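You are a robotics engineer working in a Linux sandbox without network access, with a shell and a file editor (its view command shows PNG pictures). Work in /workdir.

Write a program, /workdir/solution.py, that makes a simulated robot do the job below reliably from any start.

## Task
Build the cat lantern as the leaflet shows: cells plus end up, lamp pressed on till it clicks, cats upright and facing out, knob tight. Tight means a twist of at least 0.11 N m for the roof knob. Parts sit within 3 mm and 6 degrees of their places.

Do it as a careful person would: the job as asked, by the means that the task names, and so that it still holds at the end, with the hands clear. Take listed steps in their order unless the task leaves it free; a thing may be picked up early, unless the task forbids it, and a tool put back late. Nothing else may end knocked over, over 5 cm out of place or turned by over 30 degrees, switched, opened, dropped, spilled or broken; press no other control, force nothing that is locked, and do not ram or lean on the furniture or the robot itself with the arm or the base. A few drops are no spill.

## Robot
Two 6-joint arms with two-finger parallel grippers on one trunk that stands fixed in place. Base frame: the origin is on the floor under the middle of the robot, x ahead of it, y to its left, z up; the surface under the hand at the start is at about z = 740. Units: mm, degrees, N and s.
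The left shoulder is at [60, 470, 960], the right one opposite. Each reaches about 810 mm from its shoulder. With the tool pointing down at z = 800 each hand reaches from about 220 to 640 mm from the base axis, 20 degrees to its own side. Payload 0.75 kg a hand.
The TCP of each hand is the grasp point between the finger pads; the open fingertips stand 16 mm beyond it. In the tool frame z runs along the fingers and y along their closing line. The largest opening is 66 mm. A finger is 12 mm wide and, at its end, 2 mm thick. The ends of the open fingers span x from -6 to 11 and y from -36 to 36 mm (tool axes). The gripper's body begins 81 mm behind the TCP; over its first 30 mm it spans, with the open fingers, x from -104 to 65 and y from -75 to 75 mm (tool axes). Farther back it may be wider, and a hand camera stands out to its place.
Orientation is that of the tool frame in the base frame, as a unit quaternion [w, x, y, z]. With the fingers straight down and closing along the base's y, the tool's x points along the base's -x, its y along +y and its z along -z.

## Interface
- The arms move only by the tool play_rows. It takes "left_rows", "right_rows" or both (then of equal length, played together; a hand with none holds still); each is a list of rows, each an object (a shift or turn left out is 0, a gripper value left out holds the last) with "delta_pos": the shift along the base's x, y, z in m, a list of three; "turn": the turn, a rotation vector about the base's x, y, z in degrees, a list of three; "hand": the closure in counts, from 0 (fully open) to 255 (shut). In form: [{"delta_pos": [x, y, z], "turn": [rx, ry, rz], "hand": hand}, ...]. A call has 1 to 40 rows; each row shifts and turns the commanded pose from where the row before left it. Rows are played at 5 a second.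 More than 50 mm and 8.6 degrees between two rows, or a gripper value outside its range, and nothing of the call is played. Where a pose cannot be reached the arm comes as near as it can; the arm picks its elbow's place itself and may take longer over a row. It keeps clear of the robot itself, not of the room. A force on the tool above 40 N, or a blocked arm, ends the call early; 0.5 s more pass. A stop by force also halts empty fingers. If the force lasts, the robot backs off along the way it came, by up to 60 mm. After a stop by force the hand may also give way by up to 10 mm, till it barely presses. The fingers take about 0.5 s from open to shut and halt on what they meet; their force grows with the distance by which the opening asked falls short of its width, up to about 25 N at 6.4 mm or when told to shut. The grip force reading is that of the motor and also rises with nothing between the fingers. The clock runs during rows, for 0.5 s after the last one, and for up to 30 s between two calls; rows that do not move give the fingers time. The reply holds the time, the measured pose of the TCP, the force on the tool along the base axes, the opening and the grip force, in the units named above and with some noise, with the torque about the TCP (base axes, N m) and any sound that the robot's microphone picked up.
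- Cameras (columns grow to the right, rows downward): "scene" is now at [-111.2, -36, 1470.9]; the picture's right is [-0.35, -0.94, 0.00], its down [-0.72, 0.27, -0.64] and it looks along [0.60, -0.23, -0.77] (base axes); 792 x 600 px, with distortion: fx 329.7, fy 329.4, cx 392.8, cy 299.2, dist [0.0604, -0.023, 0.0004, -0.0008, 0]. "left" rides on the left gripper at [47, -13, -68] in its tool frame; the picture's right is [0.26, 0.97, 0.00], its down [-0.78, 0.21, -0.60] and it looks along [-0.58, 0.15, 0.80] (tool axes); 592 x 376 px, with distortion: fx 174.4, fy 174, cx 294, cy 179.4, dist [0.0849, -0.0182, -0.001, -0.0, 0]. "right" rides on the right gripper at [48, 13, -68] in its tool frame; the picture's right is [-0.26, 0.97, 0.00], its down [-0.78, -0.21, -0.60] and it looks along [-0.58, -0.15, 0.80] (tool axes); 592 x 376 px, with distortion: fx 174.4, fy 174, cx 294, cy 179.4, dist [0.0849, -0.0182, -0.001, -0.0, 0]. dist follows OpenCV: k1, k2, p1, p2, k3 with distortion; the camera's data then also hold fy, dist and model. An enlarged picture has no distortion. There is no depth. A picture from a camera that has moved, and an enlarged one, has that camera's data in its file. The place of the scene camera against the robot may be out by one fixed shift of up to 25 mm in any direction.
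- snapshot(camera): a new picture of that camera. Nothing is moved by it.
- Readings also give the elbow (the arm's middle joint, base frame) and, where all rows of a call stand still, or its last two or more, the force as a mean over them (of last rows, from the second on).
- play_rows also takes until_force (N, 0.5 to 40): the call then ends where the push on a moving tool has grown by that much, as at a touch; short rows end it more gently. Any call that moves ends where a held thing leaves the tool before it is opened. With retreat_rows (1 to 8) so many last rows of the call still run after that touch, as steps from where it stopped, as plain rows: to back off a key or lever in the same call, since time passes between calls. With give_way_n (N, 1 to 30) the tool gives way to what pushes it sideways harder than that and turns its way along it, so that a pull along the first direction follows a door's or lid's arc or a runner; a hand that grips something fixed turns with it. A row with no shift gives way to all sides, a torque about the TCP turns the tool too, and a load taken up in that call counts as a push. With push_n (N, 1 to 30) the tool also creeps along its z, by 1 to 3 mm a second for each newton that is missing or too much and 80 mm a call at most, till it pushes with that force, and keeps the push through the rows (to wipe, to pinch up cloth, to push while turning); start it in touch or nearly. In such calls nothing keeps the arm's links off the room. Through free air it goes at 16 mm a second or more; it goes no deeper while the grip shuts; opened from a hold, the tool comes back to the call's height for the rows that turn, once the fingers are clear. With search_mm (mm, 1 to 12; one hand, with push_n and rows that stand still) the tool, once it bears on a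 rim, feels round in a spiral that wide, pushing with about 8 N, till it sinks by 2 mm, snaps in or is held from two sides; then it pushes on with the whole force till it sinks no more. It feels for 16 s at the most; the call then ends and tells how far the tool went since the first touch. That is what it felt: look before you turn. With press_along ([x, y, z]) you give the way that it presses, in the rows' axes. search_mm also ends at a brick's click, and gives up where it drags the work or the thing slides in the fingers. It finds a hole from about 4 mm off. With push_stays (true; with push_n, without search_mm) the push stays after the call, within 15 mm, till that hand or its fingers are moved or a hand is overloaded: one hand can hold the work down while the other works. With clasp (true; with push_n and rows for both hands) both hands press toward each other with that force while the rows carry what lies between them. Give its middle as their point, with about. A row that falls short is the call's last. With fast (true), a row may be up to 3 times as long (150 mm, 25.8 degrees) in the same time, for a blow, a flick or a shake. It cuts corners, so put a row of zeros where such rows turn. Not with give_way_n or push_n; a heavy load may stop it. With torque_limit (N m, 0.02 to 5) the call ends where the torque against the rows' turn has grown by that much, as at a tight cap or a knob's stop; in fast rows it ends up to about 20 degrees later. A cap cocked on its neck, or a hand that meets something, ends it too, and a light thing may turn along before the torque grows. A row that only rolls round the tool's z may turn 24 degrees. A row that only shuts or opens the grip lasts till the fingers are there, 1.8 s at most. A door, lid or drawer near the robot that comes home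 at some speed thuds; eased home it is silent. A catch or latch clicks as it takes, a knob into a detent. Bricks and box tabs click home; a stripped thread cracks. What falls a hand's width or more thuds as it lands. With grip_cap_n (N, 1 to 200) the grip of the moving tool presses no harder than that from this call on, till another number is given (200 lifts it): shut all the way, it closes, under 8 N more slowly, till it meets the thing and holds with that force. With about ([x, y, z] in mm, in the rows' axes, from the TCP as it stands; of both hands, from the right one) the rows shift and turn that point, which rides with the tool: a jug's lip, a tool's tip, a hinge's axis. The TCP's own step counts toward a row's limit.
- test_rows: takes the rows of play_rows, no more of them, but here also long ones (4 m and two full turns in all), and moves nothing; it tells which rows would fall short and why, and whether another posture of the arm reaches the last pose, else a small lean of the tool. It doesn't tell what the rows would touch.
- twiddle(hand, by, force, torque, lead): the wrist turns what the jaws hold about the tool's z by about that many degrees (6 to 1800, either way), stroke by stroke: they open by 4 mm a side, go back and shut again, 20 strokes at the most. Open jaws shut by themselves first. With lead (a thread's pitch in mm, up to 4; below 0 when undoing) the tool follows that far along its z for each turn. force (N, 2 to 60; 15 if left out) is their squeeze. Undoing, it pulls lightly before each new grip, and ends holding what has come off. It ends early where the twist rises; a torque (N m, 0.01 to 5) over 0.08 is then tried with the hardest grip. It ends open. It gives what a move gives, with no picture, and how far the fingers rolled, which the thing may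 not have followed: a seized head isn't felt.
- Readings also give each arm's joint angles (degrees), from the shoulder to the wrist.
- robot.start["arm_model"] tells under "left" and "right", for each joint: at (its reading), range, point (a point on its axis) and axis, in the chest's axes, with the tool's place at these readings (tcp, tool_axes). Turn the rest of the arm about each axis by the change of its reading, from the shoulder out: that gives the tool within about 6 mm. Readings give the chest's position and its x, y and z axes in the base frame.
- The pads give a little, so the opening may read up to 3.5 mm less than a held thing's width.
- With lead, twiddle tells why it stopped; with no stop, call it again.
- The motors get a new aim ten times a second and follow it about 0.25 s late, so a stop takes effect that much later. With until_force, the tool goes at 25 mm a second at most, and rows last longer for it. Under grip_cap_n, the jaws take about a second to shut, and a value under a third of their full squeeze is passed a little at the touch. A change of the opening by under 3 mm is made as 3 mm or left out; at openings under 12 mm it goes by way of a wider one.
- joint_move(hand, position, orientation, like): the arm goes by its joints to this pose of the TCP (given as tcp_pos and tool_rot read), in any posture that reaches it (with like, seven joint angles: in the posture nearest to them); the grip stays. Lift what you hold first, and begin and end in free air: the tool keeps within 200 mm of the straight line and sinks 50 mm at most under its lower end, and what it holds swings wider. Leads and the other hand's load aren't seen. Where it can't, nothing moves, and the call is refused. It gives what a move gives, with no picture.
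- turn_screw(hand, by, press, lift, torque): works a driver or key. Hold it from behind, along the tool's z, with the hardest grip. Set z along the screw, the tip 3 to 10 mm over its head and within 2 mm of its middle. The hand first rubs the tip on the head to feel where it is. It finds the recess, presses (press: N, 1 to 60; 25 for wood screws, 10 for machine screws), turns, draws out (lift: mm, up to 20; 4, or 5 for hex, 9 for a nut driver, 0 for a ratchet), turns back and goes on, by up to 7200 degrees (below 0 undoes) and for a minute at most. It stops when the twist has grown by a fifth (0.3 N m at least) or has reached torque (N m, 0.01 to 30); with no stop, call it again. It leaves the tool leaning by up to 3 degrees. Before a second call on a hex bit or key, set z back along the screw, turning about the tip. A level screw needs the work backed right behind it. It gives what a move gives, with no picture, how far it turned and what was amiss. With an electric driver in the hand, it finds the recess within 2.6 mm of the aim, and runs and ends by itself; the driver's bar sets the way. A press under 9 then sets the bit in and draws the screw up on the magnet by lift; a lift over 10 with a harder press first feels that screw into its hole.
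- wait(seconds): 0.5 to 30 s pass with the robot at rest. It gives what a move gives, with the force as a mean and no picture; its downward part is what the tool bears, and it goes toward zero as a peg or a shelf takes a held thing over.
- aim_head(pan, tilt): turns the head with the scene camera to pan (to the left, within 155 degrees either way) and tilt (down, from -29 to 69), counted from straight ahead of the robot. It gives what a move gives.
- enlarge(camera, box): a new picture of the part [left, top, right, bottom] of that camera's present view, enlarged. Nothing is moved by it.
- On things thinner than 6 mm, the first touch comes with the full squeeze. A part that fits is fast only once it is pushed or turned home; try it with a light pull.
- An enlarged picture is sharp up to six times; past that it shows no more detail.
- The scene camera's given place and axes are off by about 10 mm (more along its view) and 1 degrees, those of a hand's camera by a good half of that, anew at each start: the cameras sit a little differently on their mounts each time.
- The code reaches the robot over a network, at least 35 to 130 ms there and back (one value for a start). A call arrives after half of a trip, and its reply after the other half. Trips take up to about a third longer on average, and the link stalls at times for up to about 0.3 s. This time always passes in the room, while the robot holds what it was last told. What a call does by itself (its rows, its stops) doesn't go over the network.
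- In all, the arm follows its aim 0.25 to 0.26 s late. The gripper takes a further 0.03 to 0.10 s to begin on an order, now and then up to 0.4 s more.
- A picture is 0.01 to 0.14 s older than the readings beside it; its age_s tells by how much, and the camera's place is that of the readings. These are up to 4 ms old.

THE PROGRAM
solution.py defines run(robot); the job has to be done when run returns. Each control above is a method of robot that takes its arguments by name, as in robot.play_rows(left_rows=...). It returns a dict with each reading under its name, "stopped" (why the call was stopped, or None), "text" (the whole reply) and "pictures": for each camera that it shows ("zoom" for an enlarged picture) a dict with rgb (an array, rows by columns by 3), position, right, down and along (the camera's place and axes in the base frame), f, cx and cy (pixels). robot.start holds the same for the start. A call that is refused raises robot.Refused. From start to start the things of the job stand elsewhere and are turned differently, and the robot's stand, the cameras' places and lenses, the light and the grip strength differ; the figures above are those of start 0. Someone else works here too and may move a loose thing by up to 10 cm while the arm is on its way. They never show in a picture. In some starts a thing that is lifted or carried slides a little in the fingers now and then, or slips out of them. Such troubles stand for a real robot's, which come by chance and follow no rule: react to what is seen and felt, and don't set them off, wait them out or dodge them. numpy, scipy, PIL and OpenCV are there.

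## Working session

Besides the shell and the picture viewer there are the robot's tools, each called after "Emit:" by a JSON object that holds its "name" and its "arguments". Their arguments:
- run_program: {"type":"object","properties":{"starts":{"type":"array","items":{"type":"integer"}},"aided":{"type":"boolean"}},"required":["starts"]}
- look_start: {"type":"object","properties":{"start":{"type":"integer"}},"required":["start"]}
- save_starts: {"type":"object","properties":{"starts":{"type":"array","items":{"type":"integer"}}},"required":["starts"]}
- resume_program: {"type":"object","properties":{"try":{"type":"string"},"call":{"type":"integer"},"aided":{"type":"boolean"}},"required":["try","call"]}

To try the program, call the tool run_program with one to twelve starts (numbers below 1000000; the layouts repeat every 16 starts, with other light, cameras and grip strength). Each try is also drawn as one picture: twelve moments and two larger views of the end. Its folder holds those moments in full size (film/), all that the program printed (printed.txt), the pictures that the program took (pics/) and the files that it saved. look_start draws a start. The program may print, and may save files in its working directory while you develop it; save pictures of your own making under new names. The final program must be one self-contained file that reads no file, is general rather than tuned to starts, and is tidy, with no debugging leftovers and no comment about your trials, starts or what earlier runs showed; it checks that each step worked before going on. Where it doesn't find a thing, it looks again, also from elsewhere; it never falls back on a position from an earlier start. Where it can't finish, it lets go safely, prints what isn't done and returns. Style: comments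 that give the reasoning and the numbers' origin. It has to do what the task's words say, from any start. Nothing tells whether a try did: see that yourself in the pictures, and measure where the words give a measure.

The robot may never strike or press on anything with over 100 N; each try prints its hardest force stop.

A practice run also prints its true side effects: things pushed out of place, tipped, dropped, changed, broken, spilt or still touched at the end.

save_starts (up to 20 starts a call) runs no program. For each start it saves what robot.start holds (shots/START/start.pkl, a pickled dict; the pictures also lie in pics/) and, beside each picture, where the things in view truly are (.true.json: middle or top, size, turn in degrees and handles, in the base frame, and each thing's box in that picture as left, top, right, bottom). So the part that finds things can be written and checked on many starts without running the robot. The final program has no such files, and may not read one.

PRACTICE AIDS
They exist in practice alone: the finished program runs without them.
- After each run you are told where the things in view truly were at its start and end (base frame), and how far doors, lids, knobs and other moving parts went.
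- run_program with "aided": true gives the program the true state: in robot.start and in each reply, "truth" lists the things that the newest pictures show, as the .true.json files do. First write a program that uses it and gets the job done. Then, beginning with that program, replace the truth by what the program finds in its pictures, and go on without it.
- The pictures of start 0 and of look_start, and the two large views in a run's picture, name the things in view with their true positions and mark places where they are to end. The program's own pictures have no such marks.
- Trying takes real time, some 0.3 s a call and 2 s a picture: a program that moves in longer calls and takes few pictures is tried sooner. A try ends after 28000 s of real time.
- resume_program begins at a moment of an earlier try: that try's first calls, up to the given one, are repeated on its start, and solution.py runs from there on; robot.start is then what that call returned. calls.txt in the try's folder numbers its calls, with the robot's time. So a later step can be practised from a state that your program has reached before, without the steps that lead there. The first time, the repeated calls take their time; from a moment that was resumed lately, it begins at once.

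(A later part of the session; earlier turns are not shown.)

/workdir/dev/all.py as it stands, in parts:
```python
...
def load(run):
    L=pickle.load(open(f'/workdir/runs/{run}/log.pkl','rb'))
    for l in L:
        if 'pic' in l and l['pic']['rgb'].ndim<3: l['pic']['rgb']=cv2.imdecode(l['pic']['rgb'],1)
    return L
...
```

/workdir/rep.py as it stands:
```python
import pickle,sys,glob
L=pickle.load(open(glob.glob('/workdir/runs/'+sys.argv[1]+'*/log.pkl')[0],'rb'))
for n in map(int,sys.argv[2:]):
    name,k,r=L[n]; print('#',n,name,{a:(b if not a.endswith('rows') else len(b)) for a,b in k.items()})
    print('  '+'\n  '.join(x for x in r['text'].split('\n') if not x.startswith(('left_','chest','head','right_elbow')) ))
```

```bash
cd /workdir && cat src/55_finding.py src/52_parts.py src/50_room.py
```

```text
# ---------------------------------------------------------------- finding loose parts
# Edges that no known thing explains mark the spots.  There each way that a part can lie is
# tried against the edges, and the best guesses are fitted and checked for their colours.

SEARCHED = (-250, 185, -480, 540)     # the table's near part, from its edge to the leaflet: x, x, y, y
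# How far light and shade move a colour: its brightness, red against green and green against
# blue, as logarithms.  The cells' glossy blue mirrors the wood, and the diffuser glows.
SHADING = {BLUE: (0.5, 0.3, 0.33), WHITE: (0.3, 0.08, 0.12), AMBER: (0.35, 0.2, 0.25), GOLD: (0.4, 0.12, 0.2),
           BROWN: (0.25, 0.1, 0.14), YELLOW: (0.3, 0.1, 0.2), CREAM: (0.3, 0.08, 0.13), BLACK: (0.5, 0.15, 0.2),
           ORANGE: (0.3, 0.15, 0.2)}


def doubt_at(part, shift, angle):
    """A part's covariance from deviations along and about the board's axes, at the part's middle."""
    J = transfer(inv(pose(part.middle())) @ part.place())
    return J @ spread(shift, angle) @ J.T


def sightings(views, part, most=3):
    """The views that show a part largest."""
    sizes = [v.f / carry(inv(v.camera.place()), part.middle())[2] * v.inside(v.project(part.middle()), -10) for v in views]
    return [views[k] for k in np.argsort(sizes)[::-1][:most] if sizes[k] > 0]


def hues(rgb):
    level = np.log(np.asarray(rgb, float) + 12)
    return np.stack([level.mean(-1), level[..., 0] - level[..., 1], level[..., 1] - level[..., 2]], -1)


def shown(view, spots, thing, others):
    """Which of these pixels show the thing, and the colours that it has there."""
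    triangles, owners = view.surfaces([thing] + [t for t in others if t is not thing] + view.covers)
    owners = np.r_[owners, [[-1, 0]]][view.cast(triangles, spots)[1]]
    mine = owners[:, 0] == 0
    return spots[mine], thing.shape.colours[owners[mine, 1]]


def note_light(view, board, others):
    """Notes the colour of a view's light, which the board's wood shows."""
    spots = np.stack(np.meshgrid(np.arange(8, view.size[0], 16), np.arange(8, view.size[1], 16)), -1).reshape(-1, 2)
    spots, colours = shown(view, spots, board, others)
    spots = spots[(colours == WOOD).all(1)]
    if len(spots) >= 20:
        view.light = hues(np.percentile(view.read(view.smooth, spots), 60, axis=0)) - hues(WOOD)
    return view


def colour_match(views, part, others):
    """How well the pictures have the part's colours where it should show: 0 to 1."""
    misses = {}
    for view in views:
        corners = view.project(carry(part.place(), part.points[::5]))
        spots = np.stack(np.meshgrid(*np.linspace(corners.min(0), corners.max(0), 22).T), -1).reshape(-1, 2)
        spots, colours = shown(view, spots[view.inside(spots)], part, others)
        for colour, leeway in SHADING.items():
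            mine = spots[(colours == colour).all(1)]
            if len(mine) > 5:
                miss = (np.median(hues(view.read(view.smooth, mine)), 0) - view.light - hues(colour)) / leeway
                misses.setdefault(colour, []).append(miss @ miss)
    return np.exp(-np.mean([np.median(m) for m in misses.values()]) / 12) if misses else 0


def stray_spots(view, known):
    """Pixels round which a view has many edges that the known things do not explain."""
    view.edge_distances()
    explained = cv2.dilate(view.covered(view.covers), np.ones((9, 9), np.uint8))
    for spot in np.round(Outline(view, known, [], most=20000).pixels).astype(int):
        cv2.circle(explained, tuple(spot.tolist()), 4, 1, -1)
    v, u = np.nonzero(view.found & (explained == 0))
    slope = norm(np.hypot(view.gx[v, u], view.gy[v, u]), axis=1)
    ground = view.on_level(np.c_[u, v], 10)
    mm = carry(inv(view.camera.place()), ground)[:, 2] / view.f
    x0, x1, y0, y1 = SEARCHED
    length = np.histogram2d(ground[:, 0], ground[:, 1], [np.arange(x0, x1, 3), np.arange(y0, y1, 3)],
                            weights=np.clip(mm, 0, 1.5) * slope / (slope + 8 * view.faint))[0]
    length = cv2.GaussianBlur(length.astype(np.float32), (0, 0), 2.7) * 46
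    spots = []
    while length.max() > 4 and len(spots) < 60:
        i, j = np.unravel_index(length.argmax(), length.shape)
        spots.append(view.project([x0 + 3 * i + 1.5, y0 + 3 * j + 1.5, 10]))
        cv2.circle(length, (int(j), int(i)), 6, 0, -1)
    return spots


def coloured(view, spot, kind):
    """Whether one of a kind's colours shows within 15 mm of a pixel."""
    grid = np.stack(np.meshgrid(*[np.arange(-15, 16, 2)] * 2, 0), -1).reshape(-1, 3)
    seen = hues(view.read(view.smooth, view.project(view.on_level(spot, 10) + grid))) - view.light
    return any((norm((seen - hues(colour)) / leeway, axis=1) < 1.7).mean() > 0.03
               for colour, leeway in SHADING.items() if (kind.shape.colours == colour).all(1).any())


def guesses(kind, view, spot):
    """The ways that a part of this kind can lie under a pixel: level, or leaning on the board's edge."""
    near = 6 + 0.8 * kind.shape.radius
    for R in kind.rests:
        turned = (kind.points - kind.shape.middle) @ R.T
        for level, lean in ((0, 0), (TABLE_Z, 0), (TABLE_Z, 16), (TABLE_Z, 34)):
            middle = view.on_level(spot, level - turned[:, 2].min())
            beyond = np.abs(middle[:2]) - [BOARD_X, BOARD_Y]
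            if lean:
                sides = np.flatnonzero((np.abs(beyond) < near) & (beyond.max() < near) & (R[2, 2] > 0.9))
                tilts = [turn(np.cross(Z, np.eye(3)[k] * np.sign(middle[k])) * lean) for k in sides]
            else:
                tilts = [np.eye(3)] if (beyond.max() > -5 if level else beyond.max() < near) else []
            for tilt in tilts:
                middle = view.on_level(spot, level - (turned @ tilt[2]).min())
                part = Part(kind, pose(middle, tilt @ R) @ pose(-kind.shape.middle))
                rocking = 6 if lean else 0.7 if abs(R[2, 2]) > 0.99 else 3
                part.cov = doubt_at(part, (2, 2, 2 if lean else 0.3), (rocking, rocking, 6))
                yield part


def slid_to_edges(part, view):
    """Slides a guess over the table to where its outline fits best; returns how much that stands out."""
    outline = Outline(view, [part], [], most=45, whole=True)
    if len(outline.pixels) < 12:
        return 0
    middle = part.middle()
    scale = view.f / carry(inv(view.camera.place()), middle)[2]
    step = max(1, round(1.1 * scale))
    reach = int(min(0.7 * part.shape.radius + 4, 26) * scale / step)
    offsets = np.arange(-reach, reach + 1) * step
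    way = np.round(np.arctan2(outline.normal[:, 1], outline.normal[:, 0]) * 8 / np.pi).astype(int) % 8
    u, v = (np.clip(outline.pixels[:, k, None].astype(int) + offsets, 0, view.size[k] - 1) for k in (0, 1))
    near = view.edge_distances()[way[:, None, None], v[:, :, None], u[:, None]] / 4 / max(1.3, 1.1 * scale)
    score = (1 / (1 + near * near)).mean(0)
    i, j = np.unravel_index(score.argmax(), score.shape)
    part.T = shifted(part.T, view.on_level(view.project(middle) + offsets[[j, i]], middle[2]) - middle)
    return score.max() - score.mean()


def rests(part, room, slack):
    """Whether a part could lie there, give or take slack mm: inside nothing, and borne under its middle."""
    points = carry(part.place(), part.points)
    if (points[:, 2] < room.height(points) - slack).mean() > 0.1:
        return False
    borne = points[points[:, 2] < room.height(points, 2) + slack, :2] - part.middle()[:2]
    return len(borne) > 0 and max(borne.min(0).max(), -borne.max(0).min()) < 3 + slack


def overlap(part, other):
    gaps = cKDTree(carry(other.place(), other.points)).query(carry(part.place(), part.points))[0]
    return (gaps < 3).mean() > 0.1


def find_spin(post, views, others):
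    """Turns a post about its axis to where its ends fit best; its shaft looks alike from all sides."""
    first, cov, tried, J = post.T, post.cov, [], transfer(pose(-POST.middle))
    for yaw in range(-60, 60, 12):
        post.T, post.cov = first @ at(yaw=yaw), J @ spread(0.4, (0.4, 0.4, 5)) @ J.T
        fit(views, [post], [post], others, wide=False)
        agree = []
        for outline in (Outline(view, [post], others, most=3000) for view in views):
            z = carry(inv(post.place()) @ outline.view.camera.place(), outline.points)[:, 2]
            agree += list(outline.agreement()[(z < 11.5) | (z > 82.5)])
        tried.append((sum(agree) / (len(agree) + 15), post.T))
    best = max(tried, key=lambda t: t[0])[1]
    post.T, post.cov = best if abs(change_of(first, best)[5]) > 6 else first, cov


def rating(part, views, known):
    """Fits a guess to some views, and tells how well they bear it out: 0 to 1."""
    agree, count, _ = fit(views, [part], [part], known)
    if part.kind is POSTS and agree > 0.25:
        find_spin(part, views, known)
        agree, count, _ = fit(views, [part], [part], known, wide=False)
    #dbg part.note=(agree,count,colour_match(views, part, known))
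    # Few edge points may agree by chance, so they count for less.
    return agree * count / (count + 40) * colour_match(views, part, known)


def identify(wanted, searched, views, known, room, hints):
    """Guesses at parts of the wanted kinds, in the searched views and at the hints.

    Returns them with their ratings by all the views, the best first.
    """
    spots = [(view, spot) for view in searched for spot in stray_spots(view, known)]
    rated = []
    for hint in hints:
        part = Part(hint.kind, hint.T)
        part.cov = hint.cov
        rated.append((rating(part, sightings(views, part), known), part))
    for kind in dict.fromkeys(wanted):
        slid = [(slid_to_edges(part, view), part, view) for view, spot in spots if coloured(view, spot, kind)
                for part in guesses(kind, view, spot)]
        tried = []
        for _, part, view in sorted(slid, key=lambda guess: -guess[0])[:300]:
            first = np.r_[part.middle(), 15 * part.T[:3, 2]]
            if any(norm(first - other) < 3 for other in tried) or not rests(part, room, 6):
                continue
            if colour_match([view], part, known) < 0.4:
                continue
            tried.append(first)
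            seen = rating(part, [view] + sightings([v for v in views if v is not view], part, 2), known)
            # Most parts stand upright.
            rated.append((seen * rests(part, room, 2.5) * (1 if part.T[2, 2] > 0.7 else 0.95), part))
            if len(tried) >= 8 + 4 * wanted.count(kind):
                break
    return sorted(rated, key=lambda guess: -guess[0])
# ---------------------------------------------------------------- the kinds of parts

ALL_ROUND = [*range(-165, 181, 15), -7, 7]
FROM_ABOVE = [*range(-30, 31, 15), -7, 7]
KNOB_RIM = Z * 17


def pinches(point, width, tilts, yaws=(0,), cost=0):
    """Grips at a point of a part: the tool's pose in the part's frame, the width and a cost.

    The fingers close along the part's y, turned by a yaw; at tilt 0 they come from above.
    """
    turns = np.array([about(2, yaw) @ about(1, 180 - tilt) for yaw in yaws for tilt in tilts])
    return [(G, width, cost) for G in pose(point - turns @ PINCH, turns)]


class Kind:
    """A shape, how often it repeats in a turn about its z, and the ways to lie and to be held.

    From the height entry over its seat it may first touch the lantern; below caught it is surely
    guided, by parts of the kind bearer or else by the base.  Let go, it stays proud mm over its
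    seat; it may be let go at any of the heights in drops over that.
    """

    def __init__(self, name, shape, folds, rests, grips, entry, caught, bearer=None, proud=0, drops=(0,)):
        self.name, self.shape, self.folds = name, shape, folds
        self.entry, self.caught, self.bearer, self.proud, self.drops = entry, caught, bearer, proud, drops
        self.points = sprinkled(shape, 3)
        self.turns = pose(R=about(2, np.arange(folds) * 360 / folds))
        self.rests = [about(2, yaw) @ about(1, tilt) for tilt, yaws in rests for yaw in yaws]
        self.stands = rests[0][0] == 0
        self.grips, self.widths, self.costs = (np.array(column) for column in zip(*grips))


class Part(Frame):
    """A part; it is astray once it has left the place where it was laid out, till it has a seat."""

    def __init__(self, kind, T):
        super().__init__(T, shape=kind.shape)
        self.kind, self.points = kind, kind.points
        self.seat, self.width, self.astray = None, None, False

    def middle(self):
        return carry(self.place(), self.shape.middle)


CELLS = Kind('cell', CELL, 24, [(0, [0]), (90, range(0, 360, 15))],
             [g for z in (41, 25, 10) for g in pinches(Z * z, 14, ALL_ROUND)]
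             + pinches(Z * 45, 14, range(-15, 16, 5), cost=1), 18, 14.2)
LAMPS = Kind('lamp', LAMP, 24, [(0, [0]), (148, range(0, 360, 30))],
             [g for tilt in FROM_ABOVE for g in pinches(Z * (15 + abs(tilt) / 16), 20, [tilt])]
             + pinches(Z * 6.3, 46, ALL_ROUND, cost=2), 7, 3.4, proud=1.3)
DIFFUSERS = Kind('diffuser', DIFFUSER, 24, [(0, [0]), (180, [0]), (90, range(0, 360, 20))],
                 pinches(Z * 9, 27, ALL_ROUND), 11.3, 6.5, LAMPS)
POSTS = Kind('post', POST, 3, [(90, range(0, 360, 10))],
             [g for z in (74, 50, 26) for g in pinches(Z * z, 17, ALL_ROUND, range(0, 120, 15))], 12, 7.9)
PANELS = Kind('panel', PANEL, 1, [(90, range(0, 360, 10)), (-90, range(0, 360, 10))],
              [g for y, z in ((0, 61), (-12, 62), (12, 62), (-14, 44), (14, 44), (-14, 26), (14, 26))
               for g in pinches(Y * y + Z * z, 3, ALL_ROUND + [-52, -37, -22, 22, 37, 52], (90, -90), abs(y) / 30)],
              79.1, 69, POSTS, drops=(0, 8, 16))
FRAMES = Kind('top frame', FRAME, 6, [(0, range(0, 60, 5))],
              pinches(X * CORNER * np.cos(30 * RAD) + Z * 5.5, 10, FROM_ABOVE, (90, -90)), 7, 2.5, POSTS)
ROOFS = Kind('roof', ROOF, 6, [(0, range(0, 60, 5))], pinches(Z * 41.5, 27.7, FROM_ABOVE, [30]), 6.5, 2.8, FRAMES)
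KNOBS = Kind('knob', KNOB, 24, [(0, [0]), (180, [0]), (90, range(0, 360, 20)), (68, range(0, 360, 20))],
             pinches(KNOB_RIM, 26.6, ALL_ROUND), 9.3, 9, ROOFS, proud=7.5)

# The leaflet's steps: the parts' poses in the finished lantern.  A panel's cat is on its -x face.
STEPS = [(CELLS, [at(yaw=120 * k) @ at(CUP, 0, 8.5) for k in range(3)]),
         (LAMPS, [at(z=59.6)]),
         (DIFFUSERS, [at(z=67.9)]),
         (POSTS, [at(yaw=30 + 60 * k) @ at(CORNER, 0, 8.6) for k in range(6)]),
         (PANELS, [at(yaw=60 * k) @ at(CORNER * np.cos(30 * RAD), 0, 20.4, 180) for k in range(6)]),
         (FRAMES, [at(z=92.5)]),
         (ROOFS, [at(z=93.7)]),
         (KNOBS, [at(z=141.3)])]


def kit_in_holders():
    """The parts that come in holders of their own.  The panels lean back in their racks' play."""
    return [Part(FRAMES, at(*FRAME_REST)), *(Part(POSTS, at(*p, 1, -90)) for p in POST_HOLDERS),
            *(Part(PANELS, pose((*p, 0.3), turn(Y * 2.3))) for p in PANEL_RACKS)]
# ---------------------------------------------------------------- keeping clear

def sprinkled(shape, gap):
    """Points all over a shape, about gap mm apart."""
    points = []
    for a, b, c in shape.triangles:
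        steps = np.linspace(0, 1, int(2 * max(norm(b - a), norm(c - a), norm(c - b)) / gap) + 2)
        u, v = (w[np.add.outer(steps, steps) < 1.001, None] for w in np.meshgrid(steps, steps))
        points.append(a + u * (b - a) + v * (c - a))
    points = np.concatenate([shape.triangles.reshape(-1, 3), *points])
    return points[np.unique(np.floor(points / gap), axis=0, return_index=True)[1]]


TIP_POINTS = sprinkled(FINGERS[0], 3)
TIP_POINTS = TIP_POINTS[TIP_POINTS[:, 2] > -16]
ROOT_POINTS = sprinkled(FINGERS[0], 8)
ROOT_POINTS = ROOT_POINTS[ROOT_POINTS[:, 2] < -14]
PALM_POINTS = {side: sprinkled(shape, 12) for side, shape in PALMS.items()}
FOREARM_POINTS = sprinkled(LOWER_ARM, 22)


def hand_points(side, width):
    """Points on the fingers' ends, on their roots and on the rest of the hand."""
    pairs = [np.r_[p + Y * width / 2, p * [1, -1, 1] - Y * width / 2] for p in (TIP_POINTS, ROOT_POINTS)]
    return [*pairs, PALM_POINTS[side]]


class Room:
    """The height of what stands on the table, in tenths of a mm on a millimetre grid in the board's frame."""

    CORNER, SIZE = np.array([-480, -760]), (900, 1520)

    def __init__(self, things):
        heights = np.full(self.SIZE[::-1], 10 * TABLE_Z, np.int16)
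        triangles = np.concatenate([carry(t.place(), t.shape.triangles) for t in things])
        triangles = triangles[np.cross(triangles[:, 1] - triangles[:, 0], triangles[:, 2] - triangles[:, 0])[:, 2] > 1e-6]
        spots = np.round((triangles[..., :2] - self.CORNER) * 16).astype(np.int32)
        tops = triangles[..., 2].max(1)
        for k in np.argsort(tops):
            cv2.fillConvexPoly(heights, spots[k], round(10 * tops[k]), cv2.LINE_8, 4)
        self.grown = {0: heights}

    def height(self, points, margin=0):
        """The greatest height within margin mm of each point."""
        if margin not in self.grown:
            less = max(m for m in self.grown if m < margin)
            disc = cv2.getStructuringElement(cv2.MORPH_ELLIPSE, (2 * (margin - less) + 1,) * 2)
            self.grown[margin] = cv2.dilate(self.grown[less], disc)
        u, v = (np.clip((points[..., k] - self.CORNER[k] + 0.5).astype(np.int32), 0, self.SIZE[k] - 1) for k in (0, 1))
        return self.grown[margin][v, u] / np.float32(10)

    def clear(self, poses, points, margin):
        """For each pose, whether these points of its frame stay margin mm beside everything, or half that over it."""
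        poses = poses.astype(np.float32)
        placed = np.float32(points) @ poses[:, :3, :3].transpose(0, 2, 1) + poses[:, None, :3, 3]
        return (placed[..., 2] > self.height(placed, margin) + margin / 2).all(1)

    def takes_hand(self, poses, side, width, margins):
        """For each tool pose, whether the fingers' ends, their roots and the palm keep their margins."""
        good = np.ones(len(poses), bool)
        for points, margin in zip(hand_points(side, width), margins):
            good[good] = self.clear(poses[good], points, margin)
        return good
```

```bash
cd /workdir && cat src/45_hand.py src/40_arm.py; python rep.py 021_start66 117 118 119 120 121 122 | cut -c1-700
```

```text
# ---------------------------------------------------------------- an arm

SAG = np.array([0, 0.13, 0.17, 0.8, 0.8, 0.8])       # degrees that a joint gives per N m
PLAY = np.array([0.12, 0.14, 0.1, 0.18, 0.2, 0.17])  # degrees that friction leaves it behind its command,
DRAG = np.array([0, 0.09, 0.08, 0.1, 0.1, 0.1])      # and how many more per N m
WOBBLE = spread(0.6, 0.18)                           # how far any move strays from its aim, by chance
WIDEST = 66.0
# What is unknown of an arm at first: the zeros of its joints, its shoulder's place against the
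# board (as far as the scene camera is off) and its camera's place on the hand.
DOUBT = np.array([0.6, 0.6, 0.6, 2.5, 2.5, 2.5, 15, 15, 5, 0.3, 0.3, 1.5, 5, 5, 5, 0.6, 0.6, 0.6])
SCATTER = spread(0.4, 0.15)                          # what a calibrated arm is still off by


def quaternion_pose(position, q):
    return pose(position, Rotation.from_quat(np.roll(q, -1)).as_matrix())


def camera_pose(picture):
    axes = np.array([picture['right'], picture['down'], picture['along']]).T
    return pose(picture['position'], Rotation.from_matrix(axes).as_matrix())


class Arm:
    """An arm, its calibration against the board, and moves that allow for its soft joints."""

    def __init__(self, robot, side):
        self.robot, self.side = robot, side
        self.sign = 1 if side == 'left' else -1
        self.shoulder = at(60, 470 * self.sign, 960)
        self.stand = self.shoulder
        self.errors, self.doubt, self.sightings = np.zeros(18), np.diag(DOUBT ** 2), []
        self.local = np.eye(4)
        self.cap, self.sounds, self.goal, self.shunned = 200, [], None, []
        self.tool = Frame(np.eye(4))
        self.lens = inv(self.reading(robot.start)) @ camera_pose(robot.start['pictures'][side])
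        self.camera = Frame(self.lens, parent=self.tool)
        self.fingers = [Frame(np.eye(4), parent=self.tool, shape=shape) for shape in FINGERS]
        self.forearm = Frame(np.eye(4), shape=LOWER_ARM)
        self.body = [*self.fingers, Frame(np.eye(4), parent=self.tool, shape=PALMS[side]), self.forearm]
        self.read(robot.start)
        # For each joint an offset and factors on its sag and its play; then how far off self.sent may be.
        self.habits = np.repeat([0.0, 1, 1], 6)
        self.habit_doubt = np.diag(np.repeat([0.04, 0.15, 0.2, 0], 6) ** 2)
        self.lose_track()

    def reading(self, reply):
        return quaternion_pose(reply[self.side + '_tcp_pos'], reply[self.side + '_tool_rot'])

    def read(self, reply):
        """Takes the readings.  Joint angles and tool pose are both rounded, so they are averaged."""
        q = np.delete(reply[self.side + '_joint angles'], 2) * np.array([-self.sign, 1, 1] * 2)
        q[5] *= -self.sign
        T, told = chain(q)[0], inv(self.shoulder) @ self.reading(reply)
        J = leverage(q, T[:3, 3])
        miss = np.r_[told[:3, 3] - T[:3, 3], turn_of(told @ inv(T))]
        self.q = q + np.linalg.solve(J.T @ J + 2 * np.eye(6), J.T @ miss)
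        self.width = reply[self.side + '_gripper_width']
        self.twist = -np.dot(reply[self.side + '_torque'], self.reading(reply)[:3, 2])
        self.sounds += [reply['heard']] if reply.get('heard') else []
        #dbg self.force = np.array(reply[self.side + '_ft_force'])
        self.update()

    def update(self):
        self.tool.T = self.tool_at(self.q)
        self.camera.T = nudged(self.lens, self.errors[12:])
        for finger, way in zip(self.fingers, (1, -1)):
            finger.T = at(y=way * self.width / 2)
        self.forearm.T = self.tool.T @ self.wrist(self.q)

    def wrist(self, q):
        """The forearm's end in the tool's frame."""
        q = q + self.errors[:6]
        return pose(-HAND * Z, about(2, -q[..., 5]) @ about(1, -q[..., 4]))

    def base(self):
        return self.local @ nudged(self.stand, self.errors[6:12])

    def tool_at(self, q):
        """Where the tool truly is, in the board's frame, at these joint readings."""
        return self.base() @ chain(q + self.errors[:6])[0]

    def joints(self, T):
        return joints_for(inv(self.base()) @ T) - self.errors[:6]

    def camera_at(self, q):
        """The camera's pose at these readings, and how it changes with each of the errors."""
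        T = chain(q + self.errors[:6])[0] @ nudged(self.lens, self.errors[12:])
        J = np.kron(np.eye(2), T[:3, :3].T) @ leverage(q + self.errors[:6], T[:3, 3])
        return nudged(self.stand, self.errors[6:12]) @ T, np.c_[J, transfer(T), np.eye(6)]

    def tool_doubt(self):
        J = transfer(inv(self.camera.T)) @ self.camera_at(self.q)[1]
        return J @ self.doubt @ J.T + SCATTER

    def calibrate(self):
        """Adds the tool's pose as just measured, and finds the errors that explain all such poses."""
        J = transfer(self.camera.T)
        self.sightings.append((self.q, self.camera.place(), np.linalg.inv(J @ (self.tool.cov + SCATTER) @ J.T)))
        for _ in range(3):
            information, pull = np.diag(DOUBT ** -2), -self.errors / DOUBT ** 2
            for q, seen, weight in self.sightings:
                T, J = self.camera_at(q)
                miss = change_of(T, seen)
                weight = weight / (1 + miss @ weight @ miss / 12)
                information, pull = information + J.T @ weight @ J, pull + J.T @ weight @ miss
            self.doubt = np.linalg.inv(information)
            self.errors = self.errors + self.doubt @ pull
        self.local = np.eye(4)
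        self.update()

    def shift(self, motion):
        """Carries all that is known of the arm's place along with a motion against the board."""
        self.stand, self.local = motion @ self.stand, np.eye(4)
        self.sightings = [(q, motion @ seen, weight) for q, seen, weight in self.sightings]
        self.update()

    def anchor(self, seen):
        """Makes the readings agree, in postures near this one, with the camera's pose as seen."""
        self.update()
        self.local = nudged(np.eye(4), change_of(np.eye(4), seen @ inv(self.camera.place()) @ self.local))
        self.update()

    def lag(self, q, way, push=0 * Z):
        """The matrix that gives, from the habits, how far each joint stays behind its command.

        way is the sign of each joint's motion, and push the force (N) that the tool is to exert.
        """
        load = weight_on_joints(q) + leverage(q, chain(q)[0][:3, 3])[:3].T @ push / -(1000 * RAD)
        return np.hstack([np.eye(6), np.diag(-SAG * load), np.diag(way * (PLAY + DRAG * np.abs(load)))])

    def command_for(self, q, push=0):
        """The commanded pose that keeps the arm at rest at these readings, pushing down by so many newtons."""
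        return chain(q + self.lag(q, 0, -Z * push) @ self.habits)[0]

    def lose_track(self):
        """Guesses the commanded pose anew, after the robot has changed it by itself."""
        self.sent = self.command_for(self.q)
        self.habit_doubt[18:], self.habit_doubt[:, 18:] = 0, 0
        self.habit_doubt[18:, 18:] = spread(8, 0.5)

    def learn(self, command, way):
        """A Kalman filter's step: the joints that were sliding at a move's end show their lag."""
        sliding = np.abs(way) > 0.9
        J = leverage(self.q, chain(self.q)[0][:3, 3])
        back = np.linalg.solve(J.T @ J + 0.01 * np.eye(6), J.T)
        H = np.hstack([self.lag(self.q, way), back])[sliding]
        miss = (command - self.q)[sliding] - H[:, :18] @ self.habits
        noise = (back @ WOBBLE @ back.T + 0.07 ** 2 * np.eye(6))[np.ix_(sliding, sliding)]
        self.habit_doubt[:6, :6] += 0.01 ** 2 * np.eye(6)
        surprise = miss @ np.linalg.solve(H @ self.habit_doubt @ H.T + noise, miss)
        #dbg if surprise>15: dbg('   surprise',self.side,surprise,miss,sliding*1)
        if surprise > 40:
            self.habit_doubt[18:, 18:] += spread(3, 0.3)
        gain = self.habit_doubt @ H.T @ np.linalg.inv(H @ self.habit_doubt @ H.T + noise)
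        step = gain @ miss
        self.habits += step[:18]
        self.sent = pose(self.sent[:3, 3] - step[18:21], turn(-step[21:]) @ self.sent[:3, :3])
        self.habit_doubt -= gain @ H @ self.habit_doubt

    def follow(self, path, free=True, push=0, **stops):
        """Moves through these joint readings, a row for each, and returns the last reply.

        Each joint is commanded ahead by its lag, and by its share of a downward push (N): a
        command that merely lay deeper would shove sideways too, as the joints are not equally
        stiff.  The last row takes push and play back, or the joints would creep on.  Only free
        moves are learned from.
        """
        path = np.array([self.q, *path])
        last, commands = len(path) - 1, []
        forces = np.minimum(np.arange(last + 1) / min(last, 3), 1)[:, None] * -Z * push
        aims = np.array([q + (self.lag(q, 0, f) - self.lag(q, 0)) @ self.habits for q, f in zip(path, forces)])
        for k in range(1, last + 1):
            way = np.clip((aims[min(k + 1, last)] - aims[max(k - 3, 0)]) / 0.05, -1, 1)
            commands.append(path[k] + self.lag(path[k], way, forces[k]) @ self.habits)
        reply = self.send([chain(q)[0] for q in commands + commands[-1:] * 2] + [self.command_for(path[-1])], **stops)
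        if free and not reply['stopped']:
            self.learn(commands[-1], way * ((self.q - path[max(last - 3, 0)]) * way > 0.05))
        return reply

    def send(self, poses, **stops):
        """Plays rows that take the commanded pose through these poses of the shoulder's frame."""
        rows = []
        for T in poses:
            shift, swing = T[:3, 3] - self.sent[:3, 3], turn_of(T @ inv(self.sent))
            count = int(max(norm(shift) / 49, norm(swing) / 8.5)) + 1
            rows += [{'delta_pos': (shift / count / 1000).tolist(), 'turn': (swing / count).tolist()}] * count
            self.sent = T
        for start in range(0, len(rows), 40):
            reply = self.robot.play_rows(**{self.side + '_rows': rows[start:start + 40]}, **stops)
            self.read(reply)
            if reply['stopped']:
                self.lose_track()
                break
        return reply

    def swing(self, stops, pace=1):
        """Goes by the joints through these joint readings; at pace 1 nearly as fast as rows may.

        The arm cuts corners and swings past its goal, so the rows grow shorter toward both ends.
        """
        fine = np.concatenate([[self.q], *(np.linspace(a, b, 9)[1:] for a, b in zip([self.q, *stops], stops))])
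        poses = [chain(q)[0] for q in fine]
        steps = np.array([change_of(a, b) for a, b in zip(poses, poses[1:])])
        length = np.cumsum([0, *np.maximum(norm(steps[:, :3], axis=1) / 42, norm(steps[:, 3:], axis=1) / 8) + 1e-6])
        marks = [0]
        for end in length[8::8]:
            while marks[-1] < end:
                gone, left = marks[-1], length[-1] - marks[-1]
                marks.append(min(end, gone + pace * min(1, 0.2 + 0.45 * gone, 0.08 + 0.4 * left)))
        return self.follow(np.transpose([np.interp(marks[1:], length, joint) for joint in fine.T]))

    def slide(self, T, pace=15, free=True, push=0):
        """Goes straight to a tool pose, by pace mm a row."""
        change = change_of(self.tool.T, T)
        count = int(max(norm(change[:3]) / pace, norm(change[3:]) / 4)) + 1
        shares = [*np.arange(1, count) / count, *[1 - 0.25 / count] * int(norm(change[:3]) > 6), 1]
        return self.follow([self.joints(nudged(self.tool.T, change * share)) for share in shares], free, push)

    def grip(self, width, most=200):
        """Sets the opening; 0 shuts the fingers, with their full force or with so many newtons at most."""
        counts = int(np.clip(round(255 * (1 - width / WIDEST)), 0, 255))
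        cap, self.cap = {'grip_cap_n': most} if most != self.cap else {}, most
        self.read(self.robot.play_rows(**{self.side + '_rows': [{'hand': counts}]}, **cap))
# ---------------------------------------------------------------- kinematics
# Lengths as in robot.start["arm_model"].  Joints: waist, shoulder, elbow, forearm roll, wrist
# pitch, wrist roll.  The limits keep some degrees from the joints' ends, from a straight elbow
# (11 degrees) and from a straight wrist, where the robot's own solver might change posture.

UPPER_ARM, FOREARM, HAND = np.array([59.55, 0, 300]), 300, 199.744
LOWEST = np.array([-120, -60, 20, -160, 10, -168])
HIGHEST = np.array([120, 66, 160, 160, 120, 168])


def about(axis, angle):
    """Rotation matrices about the coordinate axis 0, 1 or 2, for any number of angles."""
    c, s = np.cos(np.asarray(angle) * RAD), np.sin(np.asarray(angle) * RAD)
    R = np.zeros(c.shape + (3, 3))
    i, j = (axis + 1) % 3, (axis + 2) % 3
    R[..., axis, axis], R[..., i, i], R[..., j, j], R[..., i, j], R[..., j, i] = 1, c, c, -s, s
    return R


def chain(q):
    """The tool's pose in the shoulder's frame, and a point and the axis of each joint."""
    R = [about(2, q[0])]
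    for axis, angle in zip((1, 1, 2, 1, 2), q[1:]):
        R.append(R[-1] @ about(axis, angle))
    elbow = R[1] @ UPPER_ARM
    wrist = elbow + R[2][:, 2] * FOREARM
    points = np.array([0 * Z, 0 * Z, elbow, wrist, wrist, wrist])
    axes = np.array([r[:, k] for r, k in zip(R, (2, 1, 1, 2, 1, 2))])
    return pose(wrist + R[5][:, 2] * HAND, R[5]), points, axes


def leverage(q, point):
    """How a point on the tool shifts (mm) and turns (degrees) with a degree of each joint: 6 x 6."""
    _, points, axes = chain(q)
    return np.c_[np.cross(axes, point - points) * RAD, axes].T


def joints_for(T):
    """The joints, elbow up, that give these tool poses; a straight elbow where out of reach."""
    wrist = T[..., :3, 3] - T[..., :3, 2] * HAND
    upper, crank = norm(UPPER_ARM), np.arctan2(UPPER_ARM[0], UPPER_ARM[2])
    bend = np.arccos(np.clip(((wrist ** 2).sum(-1) - upper ** 2 - FOREARM ** 2) / (2 * upper * FOREARM), -1, 1))
    lean = (np.arctan2(norm(wrist[..., :2], axis=-1), wrist[..., 2])
            - np.arctan2(FOREARM * np.sin(bend), upper + FOREARM * np.cos(bend)))
    waist = np.arctan2(wrist[..., 1], wrist[..., 0])
    M = np.swapaxes(about(2, waist / RAD) @ about(1, (lean + bend) / RAD), -1, -2) @ T[..., :3, :3]
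    return np.stack([waist, lean - crank, bend + crank, np.arctan2(M[..., 1, 2], M[..., 0, 2]),
                     np.arccos(np.clip(M[..., 2, 2], -1, 1)), np.arctan2(M[..., 2, 1], -M[..., 2, 0])], -1) / RAD


def room_in_joints(q):
    return np.minimum(q - LOWEST, HIGHEST - q).min(-1)


def weight_on_joints(q):
    """The torques (N m) of the arm's own weight, from the masses of a ViperX 300's links."""
    T, points, axes = chain(q)
    elbow, wrist = points[2:4]
    masses = ((1, 0.79, 0.68 * elbow), (2, 0.32, elbow + 0.35 * (wrist - elbow)),
              (3, 0.41, elbow + 0.84 * (wrist - elbow)), (4, 0.115, wrist + 45 * T[:3, 2]),
              (5, 0.6, wrist + 120 * T[:3, 2] - 12 * T[:3, 0]))
    return sum(kg * 0.00981 * (np.cross(Z, middle - points) * axes).sum(1) * (np.arange(6) <= link)
               for link, kg, middle in masses)
# 117 play_rows {'left_rows': 7}
  t: 269.1
  right_tcp_pos: [294.9, -490.8, 1071.1]
  right_tool_rot: [0.089, 0.002, 0.996, -0.001]
  right_ft_force: [-0.5, 0.3, 0.0]
  right_torque: [0.02, -0.03, -0.03]
  right_gripper_width: 65.9
  right_finger_force: 0.0
  right_joint angles: [-5.8, -30.1, 0.0, 116.6, 0.9, 83.4, -5.7]
  left joints allow a turn about the tool's z of: [170.0, -180.0]
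# 118 play_rows {'left_rows': 16}
  t: 272.9
  right_tcp_pos: [294.9, -490.8, 1071.1]
  right_tool_rot: [0.089, 0.002, 0.996, -0.001]
  right_ft_force: [0.2, 0.1, -0.2]
  right_torque: [0.0, 0.0, 0.01]
  right_gripper_width: 65.9
  right_finger_force: 0.1
  right_joint angles: [-5.8, -30.1, 0.0, 116.6, 0.9, 83.4, -5.7]
  left joints allow a turn about the tool's z of: [190.0, -160.0]
# 119 play_rows {'left_rows': 1}
  t: 273.9
  right_tcp_pos: [294.9, -490.8, 1071.1]
  right_tool_rot: [0.089, 0.002, 0.996, -0.001]
  right_ft_force: [0.0, -0.1, 0.3]
  right_mean force: [-0.08, 0.14, 0.23]
  right_torque: [0.02, -0.01, -0.01]
  right_gripper_width: 65.9
  right_finger_force: 0.1
  right_joint angles: [-5.8, -30.1, 0.0, 116.6, 0.9, 83.4, -5.7]
  left joints allow a turn about the tool's z of: [190.0, -160.0]
  heard: thud
# 120 wait {'seconds': 1}
  t: 275.4
  right_tcp_pos: [294.9, -490.8, 1071.1]
  right_tool_rot: [0.089, 0.002, 0.996, -0.001]
  right_ft_force: [-0.6, 0.1, 0.6]
  right_mean force: [0.03, 0.03, 0.11]
  right_torque: [-0.01, 0.01, 0.0]
  right_gripper_width: 65.9
  right_finger_force: 0.0
  right_joint angles: [-5.8, -30.1, 0.0, 116.6, 0.9, 83.4, -5.7]
# 121 play_rows {'left_rows': 6}
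  t: 277.2
  right_tcp_pos: [294.9, -490.8, 1071.1]
  right_tool_rot: [0.089, 0.002, 0.996, -0.001]
  right_ft_force: [0.2, 0.5, -0.3]
  right_torque: [0.02, -0.04, 0.01]
  right_gripper_width: 65.9
  right_finger_force: 0.2
  right_joint angles: [-5.8, -30.1, 0.0, 116.6, 0.9, 83.4, -5.7]
  left joints allow a turn about the tool's z of: [190.0, -160.0]
# 122 play_rows {'left_rows': 26}
  t: 278.1
  left hand out of reach, approached as far as the arm can: row 1 (row 1: the arm is stretched; short by 7.0 mm and 0.0 degrees)
  right_tcp_pos: [294.9, -490.8, 1071.1]
  right_tool_rot: [0.089, 0.002, 0.996, -0.001]
  right_ft_force: [-0.7, -0.3, -0.5]
  right_torque: [0.04, -0.02, 0.03]
  right_gripper_width: 65.9
  right_finger_force: 0.0
  right_joint angles: [-5.8, -30.1, 0.0, 116.6, 0.9, 83.4, -5.7]
  left joints allow a turn about the tool's z of: [190.0, -160.0]
```

View /workdir/runs/021_start66/film.png

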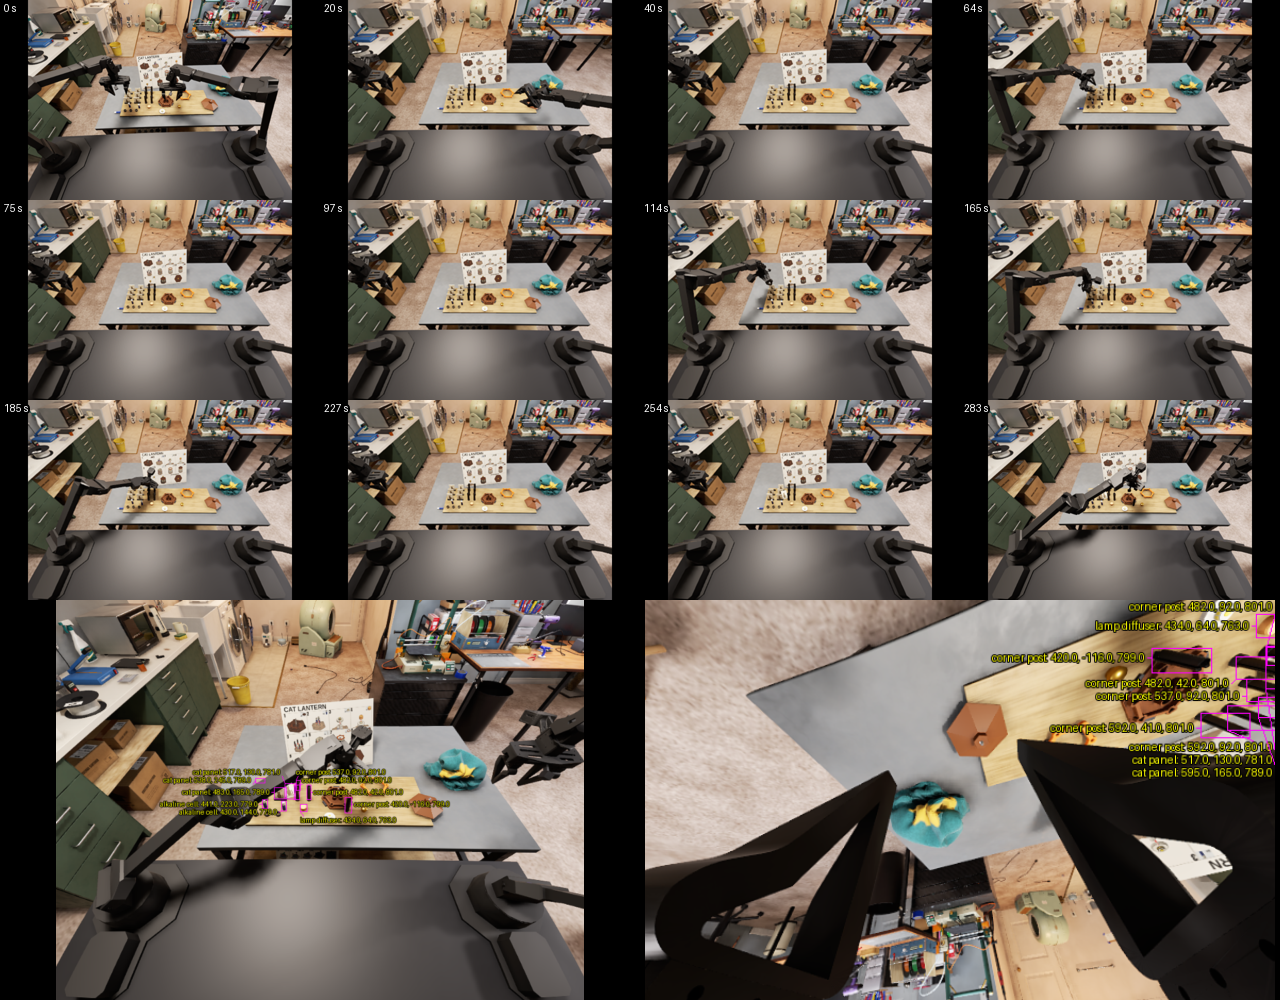

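```bash
cd /workdir && cat rep.py; cat dev/harness.py; python - <<'E'
import pickle
L=pickle.load(open('runs/021_start66/log.pkl','rb'))
print(type(L),len(L))
for k,e in enumerate(L):
    if isinstance(e,(tuple,list)) and 116<=k<=124:
        r=e[-1] if isinstance(e[-1],dict) else e
        print(k,[type(x) for x in e])
E
```

```text
import pickle,sys,glob
L=pickle.load(open(glob.glob('/workdir/runs/'+sys.argv[1]+'*/log.pkl')[0],'rb'))
for n in map(int,sys.argv[2:]):
    name,k,r=L[n]; print('#',n,name,{a:(b if not a.endswith('rows') else len(b)) for a,b in k.items()})
    print('  '+'\n  '.join(x for x in r['text'].split('\n') if not x.startswith(('left_','chest','head','right_elbow')) ))

# ---- dev harness (not part of the final program)
import resource, pickle, time, builtins, traceback, sys
np.set_printoptions(precision=2,suppress=True,linewidth=200)
_T0=time.time(); _LIMIT=8400
ALL=[]; _OUT=[]; _LOG=[]; _STATE={'t':0,'n':0,'pic':0}
def dbg(*a):
    _OUT.append('%6.1f #%d '%(_STATE['t'],_STATE['n'])+' '.join(('%.2f'%x if isinstance(x,(float,np.floating)) else str(x)) for x in a))
    with open('out.txt','a') as f: f.write(_OUT[-1]+'\n')
def overlay(v,things,others=(),title=''):
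    im=v.smooth.copy()
    if things:
        o=Outline(v,list(things),list(others),most=1500); ok=o.agreement()
        for q,a in zip(o.pixels,ok): cv2.circle(im,tuple(np.round(q*8).astype(int)),5,(0,255,0) if a else (255,0,255),-1,cv2.LINE_AA,3)
    cv2.putText(im,title,(3,14),0,.5,(0,255,255),1)
    return im
def keep(v,things,others=(),title=''):
    _STATE['pic']+=1
    cv2.imwrite('o%04d_%d.jpg'%(_STATE['n'],_STATE['pic']),overlay(v,things,others,'#%d %s'%(_STATE['n'],title))[...,::-1],[1,88])
class Spy:
    def __init__(s,r):
        s._r=r; s.start=r.start; s.Refused=r.Refused; s.state=None
        if r.start.get('t',0)>0:
            s.state=STATES[min(STATES,key=lambda t:abs(t-r.start['t']))]; s.start=fat(s.state['start'])
        _LOG.append(('start',{},s.start))
    def __getattr__(s,n):
        f=getattr(s._r,n)
        def g(**k):
            if time.time()-_T0>_LIMIT: raise TimeoutError('dev limit')
            r=f(**k); _STATE['n']+=1; _STATE['t']=r.get('t',_STATE['t'])
            c={a:b for a,b in r.items() if a!='pictures'}
            c['pictures']={a:{x:y for x,y in p.items() if x!='rgb'} for a,p in r.get('pictures',{}).items()}
            _LOG.append((n,k,c))
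            extra=[x for x in r['text'].split('\n') if x.split(':')[0] not in r and 'joints allow' not in x and x.strip()]
            if n not in('enlarge','snapshot') and(r.get('stopped') or extra): dbg('   reply',n,r.get('stopped'),extra)
            return r
        return g
_SAVED={}
def mark(b): dbg('  mem',resource.getrusage(0).ru_maxrss//1024); _SAVED[_STATE['n']]=dump_state(b); pickle.dump(_SAVED,open('states.pkl','wb'))
_survey=Builder.survey
def survey(self):
    if self.bench.robot.state: load_state(self.bench,self.bench.robot.state)
    else: _survey(self)
Builder.survey=survey
_run=run
def run(robot):
    t=time.time(); c=time.process_time()
    try: _run(Spy(robot))
    except Exception: dbg(traceback.format_exc())
    finally:
        pickle.dump(_LOG,open('log.pkl','wb'))
        dbg('END real %.0f cpu %.0f'%(time.time()-t,time.process_time()-c))
        builtins.print(_OUT[-1][:100]+"".join(x[-300:] for x in _OUT if "Traceback" in x))
<class 'list'> 133
116 [<class 'str'>, <class 'dict'>, <class 'dict'>]
117 [<class 'str'>, <class 'dict'>, <class 'dict'>]
118 [<class 'str'>, <class 'dict'>, <class 'dict'>]
119 [<class 'str'>, <class 'dict'>, <class 'dict'>]
120 [<class 'str'>, <class 'dict'>, <class 'dict'>]
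121 [<class 'str'>, <class 'dict'>, <class 'dict'>]
122 [<class 'str'>, <class 'dict'>, <class 'dict'>]
123 [<class 'str'>, <class 'dict'>, <class 'dict'>]
124 [<class 'str'>, <class 'dict'>, <class 'dict'>]
```

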